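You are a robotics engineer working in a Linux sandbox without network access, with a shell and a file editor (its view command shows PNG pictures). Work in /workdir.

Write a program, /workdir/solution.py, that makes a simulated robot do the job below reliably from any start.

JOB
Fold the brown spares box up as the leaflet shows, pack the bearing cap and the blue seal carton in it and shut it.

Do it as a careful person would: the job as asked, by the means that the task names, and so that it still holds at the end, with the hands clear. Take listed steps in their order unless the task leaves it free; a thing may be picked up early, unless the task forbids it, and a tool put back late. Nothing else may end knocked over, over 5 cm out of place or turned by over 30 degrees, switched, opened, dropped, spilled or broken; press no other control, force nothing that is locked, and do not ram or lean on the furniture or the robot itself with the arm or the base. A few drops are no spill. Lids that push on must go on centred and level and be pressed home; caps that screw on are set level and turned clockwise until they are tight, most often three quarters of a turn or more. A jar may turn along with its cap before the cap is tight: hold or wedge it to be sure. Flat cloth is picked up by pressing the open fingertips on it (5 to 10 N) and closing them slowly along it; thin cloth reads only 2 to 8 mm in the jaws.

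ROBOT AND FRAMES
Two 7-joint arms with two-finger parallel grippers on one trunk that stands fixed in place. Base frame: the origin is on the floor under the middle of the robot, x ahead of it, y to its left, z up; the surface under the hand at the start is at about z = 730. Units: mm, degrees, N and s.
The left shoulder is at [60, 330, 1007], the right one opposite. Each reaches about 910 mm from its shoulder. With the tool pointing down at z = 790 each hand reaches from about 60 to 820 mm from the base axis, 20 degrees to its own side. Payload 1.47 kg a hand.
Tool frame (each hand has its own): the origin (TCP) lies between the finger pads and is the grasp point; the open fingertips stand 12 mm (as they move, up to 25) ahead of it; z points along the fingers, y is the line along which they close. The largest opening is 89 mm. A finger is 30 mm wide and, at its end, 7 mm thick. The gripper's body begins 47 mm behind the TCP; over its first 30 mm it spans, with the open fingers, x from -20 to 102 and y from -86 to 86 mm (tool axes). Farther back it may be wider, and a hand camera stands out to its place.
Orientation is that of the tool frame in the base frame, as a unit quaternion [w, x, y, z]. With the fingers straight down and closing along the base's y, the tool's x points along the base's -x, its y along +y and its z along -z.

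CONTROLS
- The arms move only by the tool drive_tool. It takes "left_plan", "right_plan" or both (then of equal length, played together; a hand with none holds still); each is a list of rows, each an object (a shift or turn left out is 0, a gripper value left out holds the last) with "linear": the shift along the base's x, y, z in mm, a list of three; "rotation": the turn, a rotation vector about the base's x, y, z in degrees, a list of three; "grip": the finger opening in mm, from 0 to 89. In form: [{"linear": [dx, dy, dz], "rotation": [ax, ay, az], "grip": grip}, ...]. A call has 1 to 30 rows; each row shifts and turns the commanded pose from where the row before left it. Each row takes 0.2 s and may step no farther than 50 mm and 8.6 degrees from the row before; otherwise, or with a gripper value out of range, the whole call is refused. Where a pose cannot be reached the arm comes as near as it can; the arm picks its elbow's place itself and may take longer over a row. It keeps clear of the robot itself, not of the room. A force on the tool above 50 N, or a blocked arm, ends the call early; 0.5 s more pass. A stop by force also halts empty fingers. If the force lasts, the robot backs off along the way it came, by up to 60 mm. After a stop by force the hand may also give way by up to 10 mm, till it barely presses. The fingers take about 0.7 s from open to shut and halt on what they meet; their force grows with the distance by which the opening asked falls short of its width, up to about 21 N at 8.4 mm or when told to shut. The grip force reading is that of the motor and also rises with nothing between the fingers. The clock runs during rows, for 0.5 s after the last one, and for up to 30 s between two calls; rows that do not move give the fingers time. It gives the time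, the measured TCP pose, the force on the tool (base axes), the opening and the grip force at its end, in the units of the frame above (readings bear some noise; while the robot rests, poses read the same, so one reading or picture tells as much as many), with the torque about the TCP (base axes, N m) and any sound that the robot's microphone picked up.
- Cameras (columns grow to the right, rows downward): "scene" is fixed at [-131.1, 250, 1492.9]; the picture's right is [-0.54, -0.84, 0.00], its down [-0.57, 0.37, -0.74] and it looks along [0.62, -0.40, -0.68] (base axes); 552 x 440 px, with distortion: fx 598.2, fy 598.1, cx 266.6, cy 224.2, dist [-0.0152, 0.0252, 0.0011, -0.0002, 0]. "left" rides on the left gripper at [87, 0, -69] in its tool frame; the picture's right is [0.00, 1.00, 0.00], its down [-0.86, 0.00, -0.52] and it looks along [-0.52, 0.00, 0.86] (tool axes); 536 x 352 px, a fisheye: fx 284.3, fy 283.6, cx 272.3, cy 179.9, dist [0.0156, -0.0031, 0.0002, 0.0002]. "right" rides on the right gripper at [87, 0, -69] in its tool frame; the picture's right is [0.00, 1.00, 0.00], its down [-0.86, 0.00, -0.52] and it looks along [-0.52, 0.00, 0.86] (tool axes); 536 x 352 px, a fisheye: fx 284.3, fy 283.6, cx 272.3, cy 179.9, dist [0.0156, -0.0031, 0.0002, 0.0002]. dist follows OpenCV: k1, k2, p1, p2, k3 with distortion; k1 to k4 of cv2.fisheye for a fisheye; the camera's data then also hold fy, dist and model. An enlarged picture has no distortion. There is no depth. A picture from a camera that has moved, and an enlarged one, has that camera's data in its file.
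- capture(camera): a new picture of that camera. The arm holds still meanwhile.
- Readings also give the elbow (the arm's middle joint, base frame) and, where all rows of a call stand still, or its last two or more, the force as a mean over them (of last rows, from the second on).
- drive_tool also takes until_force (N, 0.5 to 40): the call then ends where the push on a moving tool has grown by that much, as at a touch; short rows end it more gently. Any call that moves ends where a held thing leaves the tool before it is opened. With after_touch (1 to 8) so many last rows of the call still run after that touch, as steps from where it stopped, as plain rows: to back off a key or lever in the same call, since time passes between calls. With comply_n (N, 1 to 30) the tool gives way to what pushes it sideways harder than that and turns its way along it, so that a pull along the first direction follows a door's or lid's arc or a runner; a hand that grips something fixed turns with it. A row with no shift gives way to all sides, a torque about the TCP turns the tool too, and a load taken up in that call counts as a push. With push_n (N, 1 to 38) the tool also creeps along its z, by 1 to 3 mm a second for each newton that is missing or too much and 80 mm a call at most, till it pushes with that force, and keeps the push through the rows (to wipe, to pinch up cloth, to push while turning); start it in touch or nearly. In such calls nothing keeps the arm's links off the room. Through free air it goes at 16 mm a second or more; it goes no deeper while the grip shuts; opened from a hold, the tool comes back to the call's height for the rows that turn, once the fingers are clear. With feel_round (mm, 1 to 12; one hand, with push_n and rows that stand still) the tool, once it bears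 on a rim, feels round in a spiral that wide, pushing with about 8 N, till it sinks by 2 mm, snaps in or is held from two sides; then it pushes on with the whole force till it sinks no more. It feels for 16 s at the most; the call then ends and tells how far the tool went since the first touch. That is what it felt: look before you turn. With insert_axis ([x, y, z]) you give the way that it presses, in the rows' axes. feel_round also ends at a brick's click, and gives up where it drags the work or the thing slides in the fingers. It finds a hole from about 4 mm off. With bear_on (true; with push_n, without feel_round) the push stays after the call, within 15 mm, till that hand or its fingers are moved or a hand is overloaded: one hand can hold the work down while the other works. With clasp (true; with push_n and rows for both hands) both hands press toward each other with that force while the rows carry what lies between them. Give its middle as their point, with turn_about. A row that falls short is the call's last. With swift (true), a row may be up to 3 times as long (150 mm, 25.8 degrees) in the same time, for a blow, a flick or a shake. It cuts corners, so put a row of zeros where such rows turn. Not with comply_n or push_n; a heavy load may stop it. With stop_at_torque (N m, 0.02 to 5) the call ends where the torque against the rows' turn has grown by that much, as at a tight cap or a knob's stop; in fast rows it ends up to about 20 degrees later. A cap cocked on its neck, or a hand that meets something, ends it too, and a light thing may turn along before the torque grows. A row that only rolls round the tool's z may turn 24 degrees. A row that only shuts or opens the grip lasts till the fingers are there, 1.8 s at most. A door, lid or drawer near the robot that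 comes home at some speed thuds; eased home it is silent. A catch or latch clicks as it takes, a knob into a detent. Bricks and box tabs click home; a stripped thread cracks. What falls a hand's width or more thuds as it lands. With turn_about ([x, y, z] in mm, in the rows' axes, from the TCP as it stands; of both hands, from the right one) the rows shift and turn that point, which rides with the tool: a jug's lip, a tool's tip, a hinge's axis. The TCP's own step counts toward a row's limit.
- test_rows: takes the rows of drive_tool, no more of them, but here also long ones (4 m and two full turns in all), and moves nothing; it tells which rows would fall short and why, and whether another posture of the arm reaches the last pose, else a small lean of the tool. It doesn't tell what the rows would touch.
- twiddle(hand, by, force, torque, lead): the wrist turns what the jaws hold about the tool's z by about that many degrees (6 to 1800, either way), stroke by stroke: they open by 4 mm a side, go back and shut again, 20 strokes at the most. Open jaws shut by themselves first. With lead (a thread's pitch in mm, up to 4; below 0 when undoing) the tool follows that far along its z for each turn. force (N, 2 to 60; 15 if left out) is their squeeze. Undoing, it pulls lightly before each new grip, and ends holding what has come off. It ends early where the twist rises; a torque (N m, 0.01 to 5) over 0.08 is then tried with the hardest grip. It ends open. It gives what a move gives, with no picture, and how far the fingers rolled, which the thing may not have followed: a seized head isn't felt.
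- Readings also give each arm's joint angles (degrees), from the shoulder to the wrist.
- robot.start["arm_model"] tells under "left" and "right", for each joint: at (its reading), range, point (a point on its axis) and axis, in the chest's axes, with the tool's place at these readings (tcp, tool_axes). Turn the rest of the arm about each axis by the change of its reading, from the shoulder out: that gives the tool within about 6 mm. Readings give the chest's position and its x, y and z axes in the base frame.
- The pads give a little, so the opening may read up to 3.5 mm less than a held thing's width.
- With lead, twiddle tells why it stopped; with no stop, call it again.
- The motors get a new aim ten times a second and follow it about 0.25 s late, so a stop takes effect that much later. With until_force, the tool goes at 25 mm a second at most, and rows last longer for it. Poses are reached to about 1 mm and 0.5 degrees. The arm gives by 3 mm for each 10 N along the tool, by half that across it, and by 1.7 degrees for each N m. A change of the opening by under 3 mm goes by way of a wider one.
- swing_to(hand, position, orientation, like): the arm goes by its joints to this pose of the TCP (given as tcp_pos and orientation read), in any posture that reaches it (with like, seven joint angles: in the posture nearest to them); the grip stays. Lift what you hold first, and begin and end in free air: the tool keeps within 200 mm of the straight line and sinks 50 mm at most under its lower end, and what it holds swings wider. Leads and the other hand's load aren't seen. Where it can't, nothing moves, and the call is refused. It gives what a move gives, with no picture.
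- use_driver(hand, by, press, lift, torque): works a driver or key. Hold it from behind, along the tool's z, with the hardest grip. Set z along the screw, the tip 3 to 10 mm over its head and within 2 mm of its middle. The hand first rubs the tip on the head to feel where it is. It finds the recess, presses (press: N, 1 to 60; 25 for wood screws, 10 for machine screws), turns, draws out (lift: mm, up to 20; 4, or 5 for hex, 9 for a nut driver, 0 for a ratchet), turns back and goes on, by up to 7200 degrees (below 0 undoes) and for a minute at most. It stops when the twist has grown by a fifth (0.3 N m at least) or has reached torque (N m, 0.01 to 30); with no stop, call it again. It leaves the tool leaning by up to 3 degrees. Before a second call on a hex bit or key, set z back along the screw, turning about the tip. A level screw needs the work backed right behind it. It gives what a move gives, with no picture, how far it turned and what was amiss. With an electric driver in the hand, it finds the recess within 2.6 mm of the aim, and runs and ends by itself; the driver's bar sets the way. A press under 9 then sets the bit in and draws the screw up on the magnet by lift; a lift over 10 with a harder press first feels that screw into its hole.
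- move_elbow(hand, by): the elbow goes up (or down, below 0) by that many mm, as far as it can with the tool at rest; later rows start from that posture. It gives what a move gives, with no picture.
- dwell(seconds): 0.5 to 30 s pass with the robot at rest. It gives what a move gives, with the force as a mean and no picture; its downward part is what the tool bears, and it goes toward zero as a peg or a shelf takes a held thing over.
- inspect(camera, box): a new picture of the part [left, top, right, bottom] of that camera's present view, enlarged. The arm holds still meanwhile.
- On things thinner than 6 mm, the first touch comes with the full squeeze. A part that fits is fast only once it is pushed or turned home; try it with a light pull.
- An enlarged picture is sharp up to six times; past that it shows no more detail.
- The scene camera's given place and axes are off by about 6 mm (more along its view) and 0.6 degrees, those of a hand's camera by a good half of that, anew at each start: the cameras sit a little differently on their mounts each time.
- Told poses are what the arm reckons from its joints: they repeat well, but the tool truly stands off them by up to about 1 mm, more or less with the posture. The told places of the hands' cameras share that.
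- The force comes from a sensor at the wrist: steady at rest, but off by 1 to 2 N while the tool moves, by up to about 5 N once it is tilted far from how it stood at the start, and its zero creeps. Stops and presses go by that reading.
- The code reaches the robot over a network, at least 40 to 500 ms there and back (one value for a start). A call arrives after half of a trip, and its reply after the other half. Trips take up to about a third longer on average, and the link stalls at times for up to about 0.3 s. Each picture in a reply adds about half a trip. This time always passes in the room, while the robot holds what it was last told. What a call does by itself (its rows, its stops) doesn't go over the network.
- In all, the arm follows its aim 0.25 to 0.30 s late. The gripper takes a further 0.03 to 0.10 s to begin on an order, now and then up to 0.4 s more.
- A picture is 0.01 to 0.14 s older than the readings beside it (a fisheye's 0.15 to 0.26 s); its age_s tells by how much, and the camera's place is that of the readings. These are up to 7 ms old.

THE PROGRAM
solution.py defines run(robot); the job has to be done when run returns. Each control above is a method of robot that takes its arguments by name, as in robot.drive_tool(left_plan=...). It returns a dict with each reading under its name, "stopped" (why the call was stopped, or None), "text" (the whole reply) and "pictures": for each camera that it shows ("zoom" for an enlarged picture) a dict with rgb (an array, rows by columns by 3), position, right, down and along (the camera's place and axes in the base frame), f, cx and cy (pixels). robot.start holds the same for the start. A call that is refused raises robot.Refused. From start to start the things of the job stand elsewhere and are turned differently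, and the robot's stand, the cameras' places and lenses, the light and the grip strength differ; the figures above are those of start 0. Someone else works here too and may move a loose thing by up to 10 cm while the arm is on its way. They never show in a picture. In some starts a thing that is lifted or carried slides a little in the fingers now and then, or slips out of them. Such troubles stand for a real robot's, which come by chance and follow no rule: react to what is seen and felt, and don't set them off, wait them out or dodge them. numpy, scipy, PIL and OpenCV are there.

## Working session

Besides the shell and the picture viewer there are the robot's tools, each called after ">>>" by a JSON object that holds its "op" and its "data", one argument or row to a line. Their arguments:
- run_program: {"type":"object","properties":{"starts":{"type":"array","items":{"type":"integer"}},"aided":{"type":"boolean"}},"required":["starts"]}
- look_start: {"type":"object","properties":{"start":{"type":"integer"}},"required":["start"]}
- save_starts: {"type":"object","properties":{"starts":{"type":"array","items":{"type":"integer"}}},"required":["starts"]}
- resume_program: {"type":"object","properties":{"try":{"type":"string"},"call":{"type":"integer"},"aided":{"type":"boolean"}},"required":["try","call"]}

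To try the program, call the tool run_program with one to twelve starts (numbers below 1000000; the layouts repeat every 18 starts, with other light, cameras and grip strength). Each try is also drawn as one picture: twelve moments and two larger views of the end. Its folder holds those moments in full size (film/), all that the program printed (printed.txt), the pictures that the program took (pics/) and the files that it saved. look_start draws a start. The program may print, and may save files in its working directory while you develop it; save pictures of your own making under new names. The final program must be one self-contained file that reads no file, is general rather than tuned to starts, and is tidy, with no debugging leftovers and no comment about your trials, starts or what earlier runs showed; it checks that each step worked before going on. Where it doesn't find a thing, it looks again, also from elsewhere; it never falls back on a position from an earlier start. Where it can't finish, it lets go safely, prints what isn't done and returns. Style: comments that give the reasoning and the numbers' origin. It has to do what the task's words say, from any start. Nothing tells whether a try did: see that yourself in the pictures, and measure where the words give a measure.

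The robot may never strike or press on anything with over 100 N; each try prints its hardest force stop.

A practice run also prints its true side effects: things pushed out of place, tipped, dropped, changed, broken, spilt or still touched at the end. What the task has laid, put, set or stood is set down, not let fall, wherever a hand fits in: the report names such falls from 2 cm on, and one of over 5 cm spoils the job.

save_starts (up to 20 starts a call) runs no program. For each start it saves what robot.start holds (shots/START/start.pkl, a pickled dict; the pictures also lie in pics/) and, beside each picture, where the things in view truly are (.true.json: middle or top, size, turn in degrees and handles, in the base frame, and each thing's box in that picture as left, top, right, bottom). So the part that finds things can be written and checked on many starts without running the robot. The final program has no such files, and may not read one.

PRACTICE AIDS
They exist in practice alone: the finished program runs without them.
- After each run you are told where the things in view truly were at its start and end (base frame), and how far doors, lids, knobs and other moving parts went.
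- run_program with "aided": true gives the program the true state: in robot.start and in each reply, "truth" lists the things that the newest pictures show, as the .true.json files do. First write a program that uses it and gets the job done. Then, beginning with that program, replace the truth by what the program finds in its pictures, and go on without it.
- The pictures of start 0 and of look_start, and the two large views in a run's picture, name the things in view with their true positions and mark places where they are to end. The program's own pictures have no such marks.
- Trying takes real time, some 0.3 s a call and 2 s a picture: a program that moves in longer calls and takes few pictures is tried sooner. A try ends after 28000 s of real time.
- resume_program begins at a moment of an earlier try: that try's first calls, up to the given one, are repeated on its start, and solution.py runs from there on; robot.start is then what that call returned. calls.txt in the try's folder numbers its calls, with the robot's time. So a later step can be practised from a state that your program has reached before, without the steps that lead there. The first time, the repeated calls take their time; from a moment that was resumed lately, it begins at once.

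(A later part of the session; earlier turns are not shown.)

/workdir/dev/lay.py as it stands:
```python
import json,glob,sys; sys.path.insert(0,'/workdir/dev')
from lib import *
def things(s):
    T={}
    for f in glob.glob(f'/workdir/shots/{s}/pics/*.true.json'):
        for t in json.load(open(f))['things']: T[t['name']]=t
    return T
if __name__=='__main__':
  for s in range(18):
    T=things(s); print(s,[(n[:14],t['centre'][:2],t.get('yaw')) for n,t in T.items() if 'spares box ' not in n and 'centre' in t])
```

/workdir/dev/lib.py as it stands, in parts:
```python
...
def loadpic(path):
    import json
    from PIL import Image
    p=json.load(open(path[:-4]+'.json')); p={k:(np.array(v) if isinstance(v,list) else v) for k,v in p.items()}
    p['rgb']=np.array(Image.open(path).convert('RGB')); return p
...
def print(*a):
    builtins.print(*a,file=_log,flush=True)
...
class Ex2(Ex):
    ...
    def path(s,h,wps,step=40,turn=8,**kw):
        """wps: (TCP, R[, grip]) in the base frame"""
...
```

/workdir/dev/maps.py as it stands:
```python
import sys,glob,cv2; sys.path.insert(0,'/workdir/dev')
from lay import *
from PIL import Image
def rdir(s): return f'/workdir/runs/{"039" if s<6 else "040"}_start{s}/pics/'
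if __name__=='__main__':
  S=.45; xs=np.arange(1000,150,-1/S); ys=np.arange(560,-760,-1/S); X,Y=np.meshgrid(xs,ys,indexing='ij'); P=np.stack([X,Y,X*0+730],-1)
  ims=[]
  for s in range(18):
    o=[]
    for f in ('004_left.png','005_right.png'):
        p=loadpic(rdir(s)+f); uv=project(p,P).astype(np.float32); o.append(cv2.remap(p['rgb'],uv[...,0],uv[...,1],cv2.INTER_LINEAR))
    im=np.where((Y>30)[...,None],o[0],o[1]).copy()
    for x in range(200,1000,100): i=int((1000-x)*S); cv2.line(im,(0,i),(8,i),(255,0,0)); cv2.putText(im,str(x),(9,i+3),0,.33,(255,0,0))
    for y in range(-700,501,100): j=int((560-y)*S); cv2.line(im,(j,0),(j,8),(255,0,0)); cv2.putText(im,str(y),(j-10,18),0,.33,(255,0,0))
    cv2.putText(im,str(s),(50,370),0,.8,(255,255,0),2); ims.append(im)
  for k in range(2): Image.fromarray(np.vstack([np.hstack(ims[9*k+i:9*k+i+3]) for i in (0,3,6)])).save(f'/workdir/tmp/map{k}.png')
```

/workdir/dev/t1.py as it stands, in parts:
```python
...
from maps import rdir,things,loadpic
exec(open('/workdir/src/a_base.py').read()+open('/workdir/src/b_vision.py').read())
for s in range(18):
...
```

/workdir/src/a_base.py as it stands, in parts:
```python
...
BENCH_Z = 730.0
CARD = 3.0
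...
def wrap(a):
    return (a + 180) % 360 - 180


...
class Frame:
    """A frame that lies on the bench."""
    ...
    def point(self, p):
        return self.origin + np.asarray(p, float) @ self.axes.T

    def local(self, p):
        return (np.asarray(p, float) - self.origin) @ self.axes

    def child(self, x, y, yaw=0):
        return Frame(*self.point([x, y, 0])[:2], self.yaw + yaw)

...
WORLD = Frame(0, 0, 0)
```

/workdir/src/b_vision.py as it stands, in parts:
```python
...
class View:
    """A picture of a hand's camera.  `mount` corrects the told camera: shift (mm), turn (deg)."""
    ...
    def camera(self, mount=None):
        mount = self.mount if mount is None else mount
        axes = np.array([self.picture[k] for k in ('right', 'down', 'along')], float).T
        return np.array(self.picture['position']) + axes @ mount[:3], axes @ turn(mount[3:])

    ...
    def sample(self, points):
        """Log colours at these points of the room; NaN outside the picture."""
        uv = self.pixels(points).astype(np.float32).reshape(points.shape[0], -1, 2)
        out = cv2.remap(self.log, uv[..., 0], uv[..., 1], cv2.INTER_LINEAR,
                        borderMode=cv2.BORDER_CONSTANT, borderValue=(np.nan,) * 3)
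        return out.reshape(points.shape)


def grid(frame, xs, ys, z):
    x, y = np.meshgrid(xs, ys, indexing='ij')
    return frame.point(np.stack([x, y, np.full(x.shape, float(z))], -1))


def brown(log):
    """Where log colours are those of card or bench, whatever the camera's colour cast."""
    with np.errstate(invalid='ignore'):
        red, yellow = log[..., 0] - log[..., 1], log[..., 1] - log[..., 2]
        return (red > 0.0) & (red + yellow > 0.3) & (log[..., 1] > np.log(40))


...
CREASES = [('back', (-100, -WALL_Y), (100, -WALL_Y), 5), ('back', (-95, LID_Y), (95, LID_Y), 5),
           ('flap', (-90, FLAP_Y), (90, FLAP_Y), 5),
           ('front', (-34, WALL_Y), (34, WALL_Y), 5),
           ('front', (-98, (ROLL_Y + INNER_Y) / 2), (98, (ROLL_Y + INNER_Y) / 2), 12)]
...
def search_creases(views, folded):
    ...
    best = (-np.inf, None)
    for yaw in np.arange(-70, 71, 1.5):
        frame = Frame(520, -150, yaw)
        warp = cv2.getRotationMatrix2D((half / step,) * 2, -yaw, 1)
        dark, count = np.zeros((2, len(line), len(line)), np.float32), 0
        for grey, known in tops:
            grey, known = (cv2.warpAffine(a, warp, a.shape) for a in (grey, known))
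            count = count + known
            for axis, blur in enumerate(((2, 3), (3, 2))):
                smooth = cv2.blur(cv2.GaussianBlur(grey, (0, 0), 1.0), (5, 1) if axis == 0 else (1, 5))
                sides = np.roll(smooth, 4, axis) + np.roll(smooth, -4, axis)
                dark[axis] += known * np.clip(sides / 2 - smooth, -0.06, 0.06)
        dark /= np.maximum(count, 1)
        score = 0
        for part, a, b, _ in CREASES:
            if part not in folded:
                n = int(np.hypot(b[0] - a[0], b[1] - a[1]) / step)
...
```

```bash
cd /workdir; cut -c1-150 runs/030_start9/log.txt | head -42; echo; sed -n '8,22p' runs/031_start9/log.txt | cut -c1-150; echo; cut -c1-160 runs/038_start9/log.txt | sed 's/Ls=.. Rs=.. LF=.. RF=.. //'; grep -h -i -o ".\{0,40\}click.\{0,60\}" runs/034_start9/calls.txt runs/034_start9/printed.txt | head; tail -5 runs/034_start9/calls.txt | cut -c1-200
```

```text
scoop left side 1 20
swing right [ 29.5  24.   -0.1  98.8  -2.6  62.7 125.2] 0.0 None
top 3.4 table 0.6 True
31 edge r[-50.6 29.9 0.8] F[-1.1 -0.2 0. ] g75.1 o[ 2 -1 30]||[101 0] 171
32 pre r[-49.9 30.2 2.4] F[-7.4 -1. 0.4] g76.8 o[ 1 -1 29]|Ls=3|[102 0] 171
dz -3.0
38 lift r[-38.9 63.6 29.4] F[-4.7 2.4 -1.4] g76.3 o[ 3 1 28]|Ls=34|[104 0] 170
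43 th162 r[35.7 59.9 33. ] F[-4.2 1.6 10.6] g77.7 o[ 2 1 28]|Ls=143 LF=-17 LB=-17|[104 0] 170
52 off r[-23.4 60.7 126.5] F[-0.2 0.3 0.5] g74.5 o[ 3 1 28]|Ls=83 LF=-10 LB=-10|[104 0] 170
scoop right side 1 20
swing right [ 51.   -4.   -0.1 136.2  -6.3  51.3 160.1] 0.0 None
top 3.6 table -0.4 False
64 level r[-57.8 -30.3 1. ] F[ 0.1 -0.2 0. ] g74.8 o[-3 -1 28]|Ls=83 LF=-10 LB=-10|[101 0] 170
66 edge r[-50.6 -31.1 1.6] F[-0.7 -0.1 0.8] g74.8 o[-3 -1 28]|Ls=83 LF=-10 LB=-10|[101 0] 170
67 pre r[-50.5 -31.1 0.3] F[-9.1 -3.4 6.4] g77.7 o[-2 -1 27]|Ls=83 LF=-10 LB=-10|[101 0] 170
dz 1.8
72 lift r[-34.8 -61. 31.8] F[-0.3 0.4 -0.1] g74.8 o[-2 -1 27]|Ls=83 LF=-10 LB=-10|[101 0] 170
top 3.6 table -0.0 True
78 edge r[-55.3 -30.2 0.4] F[ 0.6 -0.7 1.3] g74.8 o[-2 -1 28]|Ls=83 LF=-10 LB=-10|[101 0] 170
80 edge r[-50.4 -30.5 0.9] F[-0.6 -0.1 0. ] g74.8 o[-2 -1 28]|Ls=83 LF=-10 LB=-10|[101 0] 170
82 pre r[-50.2 -30.5 -0.2] F[-10. -1.4 4.3] g77.7 o[-2 -1 27]|Ls=83 LF=-10 LB=-10|[101 0] 170
dz 0.4
87 lift r[-38.6 -62.6 28.5] F[-7.3 -2.9 -0.8] g76.3 o[ 2 -1 27]|Ls=83 Rs=32 LF=-10 LB=-10|[106 0] 171
92 th162 r[ 40.6 -59.9 30.4] F[-5.3 -3.3 15.3] g78.3 o[ 2 0 27]|Ls=83 Rs=148 LF=-10 RF=-29 LB=-10 RB=-29|[106 0] 171
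101 off r[-23.5 -60.5 125.9] F[0.1 0.3 0.1] g74.5 o[ 1 0 28]|Ls=83 Rs=87 LF=-10 RF=-24 LB=-10 RB=-24|[106 0] 171
107 ear r[-75.6 -64.4 12.7] F[ 0.5 -0.5 0.7] g0.0 o[ 0 0 28]|Ls=83 Rs=83 LF=-10 RF=-24 LB=-10 RB=152|[0 0] 171
112 off r[ -70. -104.5 99.2] F[ 0.1 -0.1 0.4] g0.0 o[ 1 0 28]|Ls=83 Rs=81 LF=-10 RF=-24 LB=-10 RB=86|[0 0] 171
120 ear r[ 76.4 -63.8 13. ] F[-0.6 -0.6 1. ] g0.0 o[ 0 0 28]|Ls=78 Rs=81 LF=-10 RF=-24 LB=151 RB=86|[0 0] 171
125 off r[ 70. -104.1 99.3] F[-0.1 0.3 0.4] g0.0 o[ 0 0 29]|Ls=78 Rs=81 LF=-10 RF=-24 LB=85 RB=86|[0 0] 171
swing right [ 33.5   0.8   0.1 137.3  38.5  30.  100.9] 0.0 None
138 hold r[ 0.2 -34.7 2.2] F[-9.5 -6.7 28. ] g0.0 o[0 0 0]|Ls=78 Rs=81 LF=-10 RF=-24 LB=85 RB=85|[-5 3] 171
140 hold r[ 0.3 -34.6 2.2] F[-3.5 0.1 29.2] g0.0 o[0 0 0]|Ls=78 Rs=81 LF=-10 RF=-24 LB=85 RB=85|[-5 3] 171
142 hold r[ 0.4 -34.6 2.1] F[-1.9 0.4 29.9] g0.0 o[0 0 0]|Ls=78 Rs=81 LF=-10 RF=-24 LB=85 RB=85|[-5 3] 171
  STOP stopped in row 8 (left hand): the force on the tool passed its limit at 50 N (the readings are from 
  STOP stopped in row 2 (left hand): the force on the tool passed its limit at 55 N (the readings are from 
146 ear l[-117.5 121.3 40.9] F[-0.9 2.5 5.7] g0.0 o[-2 0 1]|Ls=78 Rs=88 LF=-10 RF=-8 LB=85 RB=85 fw=1 bw=-1|[2 0] 172
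  STOP stopped in row 3 (left hand): the force on the tool passed its limit at 50 N (the readings are from 
150 off l[-92.4 95.1 41. ] F[-0.7 -0. 1.3] g0.0 o[-1 0 0]|Ls=78 Rs=92 LF=-10 RF=10 LB=85 RB=85 fw=1 bw=-1|[ 21 -16] 177
158 ear l[76.1 64.2 12.3] F[-0.4 -0.2 -0.1] g0.0 o[-1 1 1]|Ls=66 Rs=87 LF=-10 RF=3 LB=85 RB=85 fw=1|[22 -5] 173
164 off l[ 70. 104.2 99.4] F[-0.1 0.2 -0.3] g0.0 o[-1 1 0]|Ls=66 Rs=87 LF=-10 RF=3 LB=85 RB=85 fw=1|[22 -5] 173
168 upr l[112.4 60.6 36.7] F[-0.3 -0.1 0. ] g0.0 o[-1 0 0]|Ls=78 Rs=87 LF=-10 RF=3 LB=85 RB=85|[-13 -2] 175
170 off l[135.6 61. 98.6] F[-0.1 0.3 -0.4] g0.0 o[-1 0 0]|Ls=78 Rs=87 LF=-10 RF=3 LB=85 RB=85|[-13 -2] 175

185 off l[-135.1 60.6 99.5] F[-0.5 0.1 -0.5] g0.0 o[-1 1 28]|Ls=84 Rs=88 LF=85 RF=87 LB=85 RB=85|[0 0] 171
scoop inner wall 1 20
swing left [ 23.9  -2.    0.1 136.3   2.   39.9  18.7] 0.0 None
top 3.7 table 0.7 False
197 level l[-55.4 -14.8 0.6] F[ 0.2 -0.4 -0.2] g74.8 o[-1 -1 28]|Ls=84 Rs=88 LF=85 RF=87 LB=85 RB=85|[144 0] 171
199 edge l[-49.3 -15. 0.7] F[-1.2 0.3 -0.5] g74.8 o[-1 -1 28]|Ls=84 Rs=88 LF=85 RF=87 LB=85 RB=85|[144 0] 171
200 pre l[-48.9 -14.8 -0. ] F[-8.5 0.5 0.5] g76.8 o[-1 -1 28]|Ls=84 Rs=88 LF=85 RF=87 LB=85 RB=85|[144 0] 171
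dz 0.5
210 lift l[-14.7 16.5 61.3] F[-3.1 0.3 0.1] g75.7 o[ 1 -1 28]|Ls=84 Rs=88 LF=85 RF=87 LB=85 RB=85 fw=32 wt=12 iw=11|[145 0] 171
212 up l[65.3 16. 91.4] F[-8.6 -2. 0.9] g74.8 o[ 4 -1 27]|Ls=83 Rs=87 LF=91 RF=90 LB=85 RB=85 fw=90 wt=8 iw=6|[145 0] 171
215 off l[-21.4 16.1 75.7] F[ 0.2 0.3 -0.4] g74.8 o[ 1 -1 29]|Ls=83 Rs=87 LF=85 RF=87 LB=85 RB=85 fw=44 wt=1 iw=1|[145 0] 171
217 off l[-21.2 15.8 135.9] F[ 0. 0. -0.5] g74.8 o[ 1 -1 29]|Ls=83 Rs=87 LF=85 RF=87 LB=85 RB=85 fw=44 wt=1 iw=1|[145 0] 171
220 roll l[ -0.2 190.5 52.4] F[-0.2 0.2 -0.3] g55.7 o[-1 -1 29]|Ls=83 Rs=87 LF=85 RF=87 LB=85 RB=85 fw=44 wt=1 iw=1|[0 0] 171
224 roll l[ 0.2 81.7 88.4] F[ 0.7 2.3 -0.5] g55.7 o[-1 -1 29]|Ls=83 Rs=87 LF=91 RF=90 LB=85 RB=85 fw=90 wt=9 iw=8|[0 0] 171
225 roll l[ 0.2 60.5 82.4] F[-1.1 2.7 2.9] g56.8 o[-1 -1 29]|Ls=83 Rs=87 LF=92 RF=94 LB=85 RB=85 fw=91 wt=24 iw=13|[0 0] 171

swing right [ 19.4  -9.2   0.  141.5   0.   47.7  28. ] 0.0 None
403 pinch r[ -0.2 -300.2 15.6] F[-2.3 1.2 0.7] g2.9 o[ 0 -2 28]|Ls=89 Rs=89 LB=85 RB=85 fw=90 wt=79 iw=100 Lw=81 Rw=81 fl=90|[0 0] 171
406 lift r[ -0.1 -208.7 180. ] F[-0.4 -4. 4.2] g3.2 o[ 0 -2 27]|Ls=89 Rs=89 LB=85 RB=85 fw=90 wt=79 iw=100 bw=41 lid=14 Lw=81 Rw=81 fl=74|[0 0] 171
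407 lower r[ 0.9 -280.3 95.1] F[ 1.7 -3.6 2.2] g3.2 o[ 0 -1 28]|Ls=89 Rs=89 LB=85 RB=85 fw=90 wt=79 iw=100 bw=20 lid=3 Lw=81 Rw=81 fl=84|[0 0] 172
410 off r[ -0.4 -269.1 165.3] F[ 0.4 -0.4 0.8] g44.7 o[ 0 -1 27]|Ls=89 Rs=89 LB=85 RB=85 fw=90 wt=79 iw=100 bw=10 lid=-1 Lw=81 Rw=81 fl=84|[0 0] 172
414 under r[ 0.6 -293.9 7.4] F[-0.9 -1.9 1. ] g0.0 o[ 0 -2 27]|Ls=89 Rs=89 LB=85 RB=85 fw=90 wt=79 iw=100 bw=10 lid=-1 Lw=81 Rw=81 fl=87|[0 0] 172
416 up r[ 0.1 -215. 154.9] F[-1.5 -0.2 0. ] g0.0 o[ 0 -1 27]|Ls=89 Rs=89 LB=86 RB=86 fw=90 wt=79 iw=100 bw=46 lid=11 Lw=81 Rw=81 fl=88|[0 0] 172
418 up r[ 0.5 -99.9 190.7] F[-0.2 -0.4 0.6] g0.0 o[ 0 -1 27]|Ls=89 Rs=89 LB=89 RB=89 fw=90 wt=79 iw=100 bw=82 lid=10 Lw=81 Rw=81 fl=88|[0 0] 172
420 over r[ 0.7 -8.9 163. ] F[-0.6 -0.7 1.2] g0.0 o[ 0 -1 28]|Ls=89 Rs=89 LB=90 RB=90 fw=90 wt=79 iw=100 bw=90 lid=36 Lw=81 Rw=81 fl=88|[0 0] 172
423 rest r[ 1.8 -191.5 142.4] F[-0.6 -2.5 6.3] g0.0 o[ 0 -1 28]|Ls=89 Rs=89 LB=85 RB=86 fw=90 wt=79 iw=100 bw=43 lid=25 Lw=81 Rw=81 fl=88|[0 0] 172
430 horn l[ 0.4 74.1 58.1] F[ 0. -0.1 0. ] g0.0 o[-1 0 1]|Ls=89 Rs=89 LB=86 RB=86 fw=90 wt=79 iw=100 bw=46 lid=16 Lw=81 Rw=81 fl=88|[0 0] 172
432 hold l[ 1. 74.3 57.7] F[-3.6 0.5 11.8] g0.0 o[0 0 1]|Ls=89 Rs=89 LB=86 RB=86 fw=90 wt=79 iw=100 bw=46 lid=15 Lw=81 Rw=81 fl=88|[0 0] 172
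434 hold l[ 1. 74.3 57.6] F[-0.3 -0.7 11.7] g0.0 o[0 0 1]|Ls=89 Rs=89 LB=86 RB=86 fw=90 wt=80 iw=99 bw=46 lid=15 Lw=81 Rw=81 fl=88|[0 0] 172
437 shut r[ 0.3 -14.5 142.7] F[ 0.1 -0.6 2.1] g0.0 o[ 0 0 12]|Ls=89 Rs=89 LB=90 RB=90 fw=90 wt=80 iw=99 bw=90 lid=40 Lw=81 Rw=81 fl=88|[0 0] 172
438 shut r[ -0.1 -6.7 128.8] F[-1.3 -0.8 2.1] g0.0 o[ 0 0 12]|Ls=89 Rs=89 LB=90 RB=90 fw=90 wt=80 iw=99 bw=90 lid=47 Lw=85 Rw=85 fl=88|[0 0] 172
439 shut r[ 0.8 1.2 118.3] F[-0.1 -0.8 1.9] g0.0 o[-1 0 12]|Ls=89 Rs=89 LB=90 RB=90 fw=90 wt=80 iw=99 bw=90 lid=54 Lw=87 Rw=87 fl=88|[0 0] 172
440 shut r[ 0.6 8.8 106.8] F[ 0.6 -0.7 2. ] g0.0 o[ 0 0 12]|Ls=89 Rs=89 LB=90 RB=90 fw=90 wt=80 iw=99 bw=90 lid=61 Lw=87 Rw=87 fl=88|[0 0] 172
441 shut r[ 0.1 14.2 96.9] F[-1. -2.1 2.8] g0.0 o[-1 1 11]|Ls=89 Rs=89 LB=90 RB=90 fw=90 wt=80 iw=99 bw=90 lid=67 Lw=87 Rw=87 fl=92|[0 0] 172
442 shut r[ 0.5 18. 85.5] F[-0.8 -1.2 2.3] g0.0 o[ 0 1 11]|Ls=89 Rs=89 LB=90 RB=90 fw=90 wt=80 iw=99 bw=90 lid=73 Lw=87 Rw=87 fl=103|[0 0] 172
443 shut r[ 0.6 21.1 75.3] F[0.2 0.3 2.7] g0.0 o[ 0 1 11]|Ls=89 Rs=89 LB=90 RB=90 fw=90 wt=80 iw=99 bw=90 lid=78 Lw=87 Rw=87 fl=103|[0 0] 172
449 home r[ 0.8 22.7 66.7] F[0.5 0.4 2.4] g0.0 o[0 0 0]|Ls=89 Rs=89 LB=90 RB=90 fw=90 wt=80 iw=99 bw=90 lid=83 Lw=88 Rw=88 fl=95|[0 0] 172
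450 home r[ 0.5 23.1 61.1] F[0. 1.2 2.6] g0.0 o[0 0 0]|Ls=89 Rs=89 LB=90 RB=90 fw=90 wt=80 iw=99 bw=90 lid=86 Lw=88 Rw=88 fl=94|[0 0] 172
451 home r[ 0.3 23.3 55.5] F[0. 1.4 2.6] g0.0 o[0 0 0]|Ls=89 Rs=89 LB=90 RB=90 fw=90 wt=80 iw=99 bw=90 lid=89 Lw=88 Rw=88 fl=91|[0 0] 172
452 home r[ 0.2 23.4 52.2] F[-0.4 0.8 3.3] g0.0 o[0 0 0]|Ls=89 Rs=89 LB=90 RB=90 fw=90 wt=80 iw=99 bw=90 lid=90 Lw=88 Rw=88 fl=90|[0 0] 172
r_width: 0.0
right_grasp_force: 17.4
right_joint angles: [46.0, 33.8, 1.0, 100.1, 8.2, 38.1, 48.9]
right_elbow: [202.9, -180.9, 1221.2]
right joints allow a turn about the tool's z of: [150.0, -260.0]
chest position: [-0.1, 0.1, 1007.1]
chest axes: [[1.0, 0.0, 0.0], [0.0, 1.0, 0.0], [0.0, 0.0, 1.0]]
458 off r[ 0.5 -11.4 131.8] F[-0.4 0.4 0.8] g0.0 o[0 0 0]|Ls=89 Rs=89 LB=90 RB=90 fw=90 wt=80 iw=99 bw=90 lid=91 Lw=88 Rw=88 fl=90|[0 0] 172
465 end r[ 0.9 -70.7 212. ] F[-0.3 0.3 0.7] g0.0 o[ 0 0 -1]|Ls=89 Rs=89 LB=90 RB=90 fw=90 wt=80 iw=99 bw=90 lid=91 Lw=88 Rw=88 fl=90|[0 0] 172
137 254.0 s drive_tool
138 255.0 s drive_tool
139 256.0 s drive_tool
140 257.2 s drive_tool
141 258.7 s drive_tool
```

```bash
cd /workdir; python3 - <<'E'
s=open('src/b_vision.py').read()
s=s.replace("for axis, blur in enumerate(((2, 3), (3, 2))):","for axis in (0, 1):")
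s+='''class Sighting:
    """Short pieces of the box's lines, with how strongly a view shows each at offsets across it."""

    STEP = 0.5

    def __init__(self, view, frame, lines, reach):
        self.view, self.frame = view, frame
        self.offsets = np.arange(-reach - 14, reach + 14.1, self.STEP)
        middles, normals, responses = [], [], []
        for a, b, width in lines:
            a, b = np.array(a, float), np.array(b, float)
            length = np.linalg.norm(b - a)
            along = (b - a) / length
            normal = np.array([-along[1], along[0], 0])
            count = max(1, round(length / 26))
            for t in (np.arange(count) + 0.5) * length / count:
                run = np.linspace(-0.5, 0.5, 20) * length / count
                patch = a + (t + run)[:, None, None] * along + self.offsets[:, None] * normal
                middles.append(a + t * along)
                normals.append(normal)
                responses.append(self._response(view.sample(frame.point(patch)), width))
        self.middles, self.normals, self.responses = np.array(middles), np.array(normals), np.array(responses)

    def _response(self, log, width):
        """Depth of a dark line of this width, or for width 0 the height of a step of either sign."""
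        grey = np.nan_to_num(log.mean(-1)).mean(0)
        gap = round((width / 2 + 3.5 if width else 2) / self.STEP)
        smooth = ndimage.gaussian_filter1d(grey, (width / 4 if width else 0.7) / self.STEP)
        before, after = np.roll(smooth, gap), np.roll(smooth, -gap)
        strength = (before + after) / 2 - smooth - np.abs(before - after) / 4 if width else np.abs(before - after)
        clear = ndimage.minimum_filter1d(brown(log).mean(0) > 0.6, 2 * gap + 5, mode='constant')
        return np.where(clear, strength, 0)

    def across(self, dx, dy, dyaw):
        """Each piece's offset if the box stood moved by this much."""
        dx, dy, a = (np.asarray(v, float)[..., None] for v in (dx, dy, np.radians(dyaw)))
        x, y = self.middles[:, 0], self.middles[:, 1]
        return (dx - a * y) * self.normals[:, 0] + (dy + a * x) * self.normals[:, 1]

    def best_shift(self, reach):
        """The pose within reach that puts most pieces on a line; single strong lines count little."""
        line = np.arange(-reach, reach + 0.1, 1.0)
        dx, dy, dyaw = np.meshgrid(line, line, np.linspace(-1, 1, 21) * reach / 4, indexing='ij')
        index = np.rint((self.across(dx, dy, dyaw) - self.offsets[0]) / self.STEP).astype(int)
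        index = np.clip(index, 0, len(self.offsets) - 1)
        score = np.tanh(self.responses / 0.08)[np.arange(len(self.middles)), index].sum(-1)
        best = np.unravel_index(np.argmax(score), score.shape)
        return self.frame.child(dx[best], dy[best], dyaw[best])

    def marks(self):
        """For the pieces seen within 3 mm of their place: the ray (camera axes), the piece and its normal."""
        near = np.abs(self.offsets) <= 3
        peaks = np.argmax(self.responses[:, near], 1)
        seen = (self.responses[:, near].max(1) > 0.03) & (peaks > 0) & (peaks < near.sum() - 1)
        points = self.frame.point(self.middles + self.offsets[near][peaks][:, None] * self.normals)
        position, axes = self.view.camera()
        return ((points - position) @ axes)[seen], self.middles[seen], self.normals[seen]


def mark_errors(view, marks, frame, mount=None):
    """How far across its line each mark's ray meets the box (mm)."""
    rays, middles, normals = marks
    position, axes = view.camera(mount)
    rays = rays @ axes.T
    hits = position + rays * ((BENCH_Z + middles[:, 2] - position[2]) / rays[:, 2])[:, None]
    return ((frame.local(hits) - middles) * normals).sum(1)


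def fit_box(view, guess, lines, reach=14):
    """The box's pose near `guess`, and the number of pieces that agree with it in x and in y."""
    frame = Sighting(view, guess, lines, reach).best_shift(reach)
    for _ in range(2):
        marks = Sighting(view, frame, lines, 3).marks()
        start = np.array(list(frame))
        # The weak pull toward the start only settles directions in which no line was seen.
        errors = lambda p: np.r_[mark_errors(view, marks, Frame(*p)), 0.05 * (p - start)]
        frame = Frame(*least_squares(errors, start, loss='cauchy', f_scale=0.8).x)
    agree = np.abs(mark_errors(view, marks, frame)) < 1.5
    return frame, np.abs(marks[2][agree, :2]).sum(0)


def calibrate(views, guess, lines):
    """Fit the flat blank and the mounts of both cameras together.  views: {hand: [View, ...]}."""
    marks = [(k, view, Sighting(view, fit_box(view, guess, lines)[0], lines, 3).marks())
             for k, hand in enumerate(views) for view in views[hand]]
    spread = np.tile([2.5, 2.5, 2.5, 0.35, 0.35, 0.35], len(views))     # the stated mounting errors

    def errors(p):
        return np.concatenate([mark_errors(view, m, Frame(*p[:3]), p[3 + 6 * k:9 + 6 * k])
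                               for k, view, m in marks] + [p[3:] / spread])

    p = least_squares(errors, np.r_[list(guess), np.zeros(len(spread))], loss='soft_l1').x
    return Frame(*p[:3]), {hand: p[3 + 6 * k:9 + 6 * k] for k, hand in enumerate(views)}


def card_colour(view, frame):
    """Log colour of the card in this view; colours are judged against it, not against fixed values."""
    log = view.sample(grid(frame, np.arange(-250, 250, 5), np.arange(-300, 350, 5), CARD))
    return np.median(log[brown(log)], 0)


def tints(log, card):
    """Redness, yellowness and brightness, each as a log ratio to the card's."""
    d = cv2.blur(log, (3, 3)) - card
    return d[..., 0] - d[..., 1], d[..., 1] - d[..., 2], d[..., 1]


class Bench:
    """The bench's front edge, and how far each place on it is from anything that stands there."""

    STEP = 3.0
    XS, YS = np.arange(100, 950, STEP), np.arange(-800, 560, STEP)

    def __init__(self, views, box, items):
        bare = np.zeros((len(self.XS), len(self.YS)), bool)
        for view in views:
            red, yellow, light = tints(view.sample(grid(WORLD, self.XS, self.YS, 0)), card_colour(view, box))
            with np.errstate(invalid='ignore'):
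                bare |= (np.abs(red) < 0.1) & (np.abs(yellow) < 0.13) & (light > -0.5)
        labels, _ = ndimage.label(ndimage.binary_opening(bare, iterations=2))
        bare = labels == np.argmax(np.bincount(labels[labels > 0]))
        # The blank may overhang and the fingers hide stretches, hence a fit that ignores outliers.
        seen = bare.any(0)
        first, ys = self.XS[bare.argmax(0)[seen]] - self.STEP / 2, self.YS[seen]
        self.edge = least_squares(lambda p: p[0] + p[1] * ys - first, [np.median(first), 0],
                                  loss='cauchy', f_scale=3).x
        points = grid(WORLD, self.XS, self.YS, 0)
        taken = ~bare & (self.support(points) > 12)
        for item in items:                          # these may be moved, so they are kept apart
            taken &= np.linalg.norm(points - item.origin, axis=-1) > 52
        self.distance = ndimage.distance_transform_edt(~ndimage.binary_opening(taken)) * self.STEP

    def support(self, points):
        """How far points lie behind the front edge."""
        return points[..., 0] - self.edge[0] - self.edge[1] * points[..., 1]

    def room(self, points):
        i = np.clip(np.rint((points[..., 0] - self.XS[0]) / self.STEP), 0, len(self.XS) - 1).astype(int)
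        j = np.clip(np.rint((points[..., 1] - self.YS[0]) / self.STEP), 0, len(self.YS) - 1).astype(int)
        return self.distance[i, j]


# Length, width and height of the two items.
ITEMS = {'bearing cap': (80, 24, 24), 'seal carton': (45, 45, 22)}


def find_item(view, name, card, near=None, floor=0):
    """The item's frame (x along its length), or None: a blob of its colour that has its shape."""
    length, width, height = ITEMS[name]
    step = 1.5 if near is None else 0.7
    xs, ys = np.arange(150, 900, step), np.arange(-750, 520, step)
    if near is not None:
        xs, ys = near.x + np.arange(-160, 160, step), near.y + np.arange(-160, 160, step)
    # Halfway up, the sides that show beyond the top leave the outline's middle where it is.
    red, yellow, light = tints(view.sample(grid(WORLD, xs, ys, floor + height / 2)), card)
    with np.errstate(invalid='ignore'):
        if name == 'seal carton':                   # blue is 1.15 less warm than card, grey 0.5
            mask = (red + yellow < -0.8) & (light > -1.3)
        else:
            mask = (np.abs(red + yellow + 0.5) < 0.22) & (light > -0.6)
    size = round(4 / step)
    mask = ndimage.binary_closing(mask, np.ones((size, size)), iterations=2)
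    mask = ndimage.binary_opening(ndimage.binary_fill_holes(mask), np.ones((size, size)), iterations=2)
    best = (1.0, None)
    for contour in cv2.findContours(mask.astype(np.uint8), cv2.RETR_EXTERNAL, cv2.CHAIN_APPROX_NONE)[0]:
        (j, i), (a, b), angle = cv2.minAreaRect(contour)
        yaw = 90 - angle if a > b else -angle
        fill = cv2.contourArea(contour) / max(a * b, 1)
        misfit = max(abs(max(a, b) * step - length - 3) / 15, abs(min(a, b) * step - width - 3) / 12, (1 - fill) / 0.35)
        if misfit < best[0]:
            best = (misfit, Frame(xs[0] + i * step, ys[0] + j * step, yaw))
    return best[1]


'''
open('src/b_vision.py','w').write(s)
E
cat > dev/t2.py <<'E'
import sys,time; sys.path.insert(0,'/workdir/dev')
from maps import rdir,things,loadpic,pickle,Image
exec(open('/workdir/src/a_base.py').read()+open('/workdir/src/b_vision.py').read())
np.set_printoptions(precision=1,suppress=True,linewidth=200)
L=[((*a,CARD),(*b,CARD),w) for p,a,b,w in CREASES]; ims=[]; out={}
for s in range(18):
    V=[View(loadpic(rdir(s)+f)) for f in ('004_left.png','005_right.png')]; T=things(s)
    t=T['brown spares box']; g=Frame(t['centre'][0]+6,t['centre'][1]-5,wrap(t['yaw']+181)); t0=time.time()
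    f,n=fit_box(V[1],g,L); t1=time.time()
    f2,m=calibrate({'left':[V[0]],'right':[V[1]]},f,L); V[0].mount=m['left']; V[1].mount=m['right']; t2=time.time()
    e=lambda f:np.array([f.x-t['centre'][0],f.y-t['centre'][1],wrap(f.yaw-t['yaw']-180)])
    o=[];its={}
    for name,tn in (('bearing cap','bearing cap'),('seal carton','blue seal carton')):
        k=T[tn]; its[name]=Frame(*k['centre'][:2],k['yaw'])
        for v in V:
            it=find_item(v,name,card_colour(v,f2)); P=180 if name[0]=='b' else 90
            o.append(None if it is None else np.round([it.x-k['centre'][0],it.y-k['centre'][1],(it.yaw-k['yaw']+P/2)%P-P/2]).astype(int))
    t3=time.time(); b=Bench(V,f2,its.values())
    print(s,e(f),n,e(f2),o,b.edge*[1,1000],np.array([t1-t0,t2-t1,t3-t2,time.time()-t3]))
    ims.append(np.clip(b.distance[::-1,::-1]*2+(b.distance[::-1,::-1]>0)*60,0,255).astype(np.uint8))
Image.fromarray(np.vstack([np.hstack(ims[i:i+3]) for i in range(0,18,3)])).resize((1020,1278)).save('/workdir/tmp/a.png')
E
python3 dev/t2.py | sed 's/array//g'
```

```text
0 [-2.   3.3 -0.3] [20. 40.] [ 0.9  1.  -0.2] [None, None, None, None] [281.7  -0. ] [0.1 0.2 0.2 0. ]
1 [-1.  -0.4  0.3] [22. 41.] [ 1.1 -0.2  0.1] [None, ([  2,   8, -14]), None, None] [377.7   0. ] [0.1 0.2 0.2 0. ]
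2 [ 3.2  3.7 -0.8] [24. 39.] [ 3.5  0.3 -0.6] [None, None, None, None] [381.7  -5.9] [0.1 0.2 0.2 0. ]
3 [-0.7 -0.7  0.1] [12. 18.] [1.7 1.8 0. ] [None, None, None, None] [281.7   0. ] [0.1 0.2 0.2 0. ]
4 [-2.  -5.   0.3] [12. 17.] [-0.4  1.4  0.2] [None, None, None, None] [272.6   0. ] [0.1 0.2 0.2 0. ]
5 [-2.4  0.4  0.9] [10. 13.] [-0.1  2.7  0.3] [None, None, None, None] [285.9  12.7] [0.1 0.2 0.2 0. ]
6 [3.5 3.7 0.4] [13. 26.] [2.  4.4 0.5] [None, ([-280,  389,  -81]), None, None] [172.7 -20.8] [0.1 0.2 0.2 0. ]
7 [2.8 2.2 0.5] [18. 37.] [0.8 1.1 0.5] [([-152, -267,   71]), None, None, None] [293.  273.1] [0.1 0.2 0.2 0. ]
8 [-3.   1.8 -0.5] [18. 37.] [-2.2  1.4 -0.5] [None, None, None, None] [278.7  -0. ] [0.1 0.2 0.2 0. ]
9 [-1.  -0.9 -0.1] [13. 33.] [-0.   0.3 -0.1] [None, None, None, None] [281.7   0. ] [0.1 0.2 0.2 0. ]
10 [ 1.3 -2.7  0.5] [14. 21.] [3.9 0.2 0.2] [None, None, None, None] [281.9  -7.4] [0.1 0.2 0.2 0. ]
11 [-1.1  0.6 -0.3] [16. 23.] [ 0.3  2.1 -0.2] [None, ([0, 7, 0]), None, ([1, 6, 0])] [230.6   0. ] [0.1 0.2 0.2 0. ]
12 [ 3.2 -1.2 -0.1] [24. 38.] [1.8 2.8 0. ] [None, None, None, None] [283.5  -1.3] [0.1 0.2 0.2 0. ]
13 [-0.9 -4.6 -0.5] [22. 34.] [-1.1 -2.5 -0.2] [([-456, -446,  -48]), None, None, None] [326.6   0. ] [0.1 0.2 0.2 0. ]
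14 [-1.   2.9  0.5] [18. 23.] [-0.8  0.4  0.2] [None, None, None, None] [278.7   0. ] [0.1 0.2 0.2 0. ]
15 [ 0.8  5.8 -0.1] [23. 32.] [ 3.   4.9 -0.1] [None, None, None, None] [ 187.2 -164.6] [0.1 0.2 0.2 0. ]
16 [ 2.4  5.6 -0.1] [20. 25.] [ 3.7  2.5 -0.3] [None, None, None, ([6, 6, 0])] [335.7   0. ] [0.1 0.2 0.2 0. ]
17 [ 2.5  1.1 -0.2] [20. 36.] [-0.1  2.   0.1] [None, None, None, None] [230.6  -0. ] [0.1 0.2 0.2 0. ]
```

View /workdir/tmp/a.png

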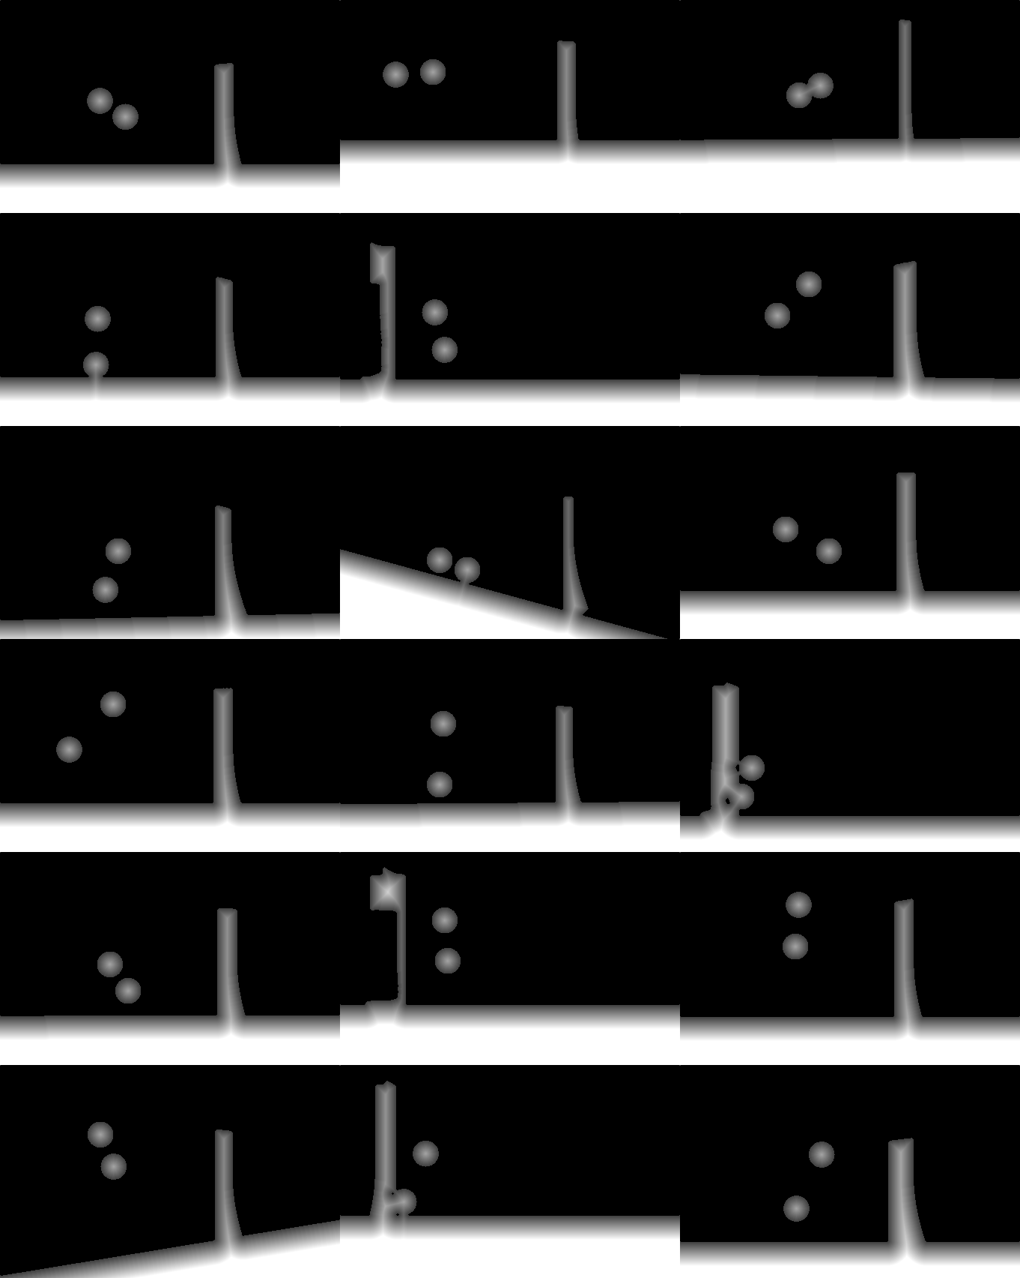

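```bash
cd /workdir; sed -i 's/d = cv2.blur(log, (3, 3)) - card/d = cv2.GaussianBlur(log, (3, 3), 0) - card/' src/b_vision.py; python3 dev/t2.py | sed 's/array//g; s/  */ /g' | cut -d']' -f4-
```

```text
 [([1, 1, 1]), ([0, 4, 4]), ([1, 0, 0]), ([0, 5, 1])] [279.6 -3.7] [0.1 0.2 0.2 0. ]
 [([ 1, -2, -1]), ([1, 5, 1]), ([3, 0, 1]), None] [379. 4.1] [0.1 0.2 0.2 0. ]
 [([ 5, -1, 0]), ([ 5, 2, -1]), ([4, 0, 1]), ([5, 3, 1])] [382.7 3.1] [0.1 0.2 0.2 0. ]
 [([ 2, 1, -1]), ([ 4, -3, -1]), ([1, 2, 0]), ([ 3, -3, 2])] [281.9 -1.6] [0.1 0.2 0.2 0. ]
 [([-1, 3, 0]), ([-3, 15, 1]), ([-2, 2, 1]), ([-7, 11, 2])] [274.5 -6.5] [0.1 0.2 0.2 0. ]
 [([0, 0, 0]), ([ 2, 11, 1]), ([0, 1, 1]), ([4, 8, 1])] [278.6 0.1] [0.1 0.2 0.2 0. ]
 [([0, 2, 0]), ([1, 9, 1]), ([-1, 3, 0]), ([0, 6, 0])] [181.1 -1.7] [0.1 0.2 0.2 0. ]
 [([-152, -260, 71]), None, ([-1, 0, -2]), ([ 1, 2, -2])] [229.6 2.1] [0.1 0.2 0.2 0. ]
 [([ 0, 0, -1]), ([-1, 6, 0]), ([-3, -4, -1]), ([-1, 3, -1])] [278.5 0.6] [0.1 0.2 0.2 0. ]
 [([ 1, -1, -1]), ([2, 5, 0]), ([ 0, 1, -1]), None] [279.2 -2.8] [0.1 0.2 0.2 0. ]
 [([5, 0, 1]), ([7, 6, 0]), ([1, 1, 0]), ([3, 3, 2])] [282.6 -3.5] [0.1 0.2 0.2 0. ]
 [([-1, 3, 0]), ([ 0, 7, -4]), ([ 1, 3, -1]), ([1, 6, 0])] [229.4 3.5] [0.1 0.2 0.2 0. ]
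 [([ 3, 1, -1]), ([ 3, 9, -1]), None, ([1, 6, 1])] [281.5 0.2] [0.1 0.2 0.2 0. ]
 [([4, 2, 1]), ([-354, -433, -48]), ([-1, 0, 0]), ([-2, -1, 1])] [325.6 -6. ] [0.1 0.2 0.2 0. ]
 [([ 0, 2, -1]), ([ 3, 5, -1]), ([-1, 0, -1]), ([ 0, 3, -1])] [277.1 -4.8] [0.1 0.2 0.2 0. ]
 [([ 4, 3, -1]), ([ 4, 10, 1]), ([ 4, 5, -2]), ([ 3, 9, -2])] [282. 2.1] [0.1 0.2 0.2 0. ]
 [([ 5, 5, -1]), ([ 478, -121, 60]), ([8, 2, 0]), ([6, 6, 0])] [333.4 4.1] [0.1 0.2 0.2 0. ]
 [([-1, 1, 0]), ([0, 5, 0]), ([-5, -1, 3]), ([-3, 4, 1])] [227.6 -8.3] [0.1 0.2 0.2 0. ]
```

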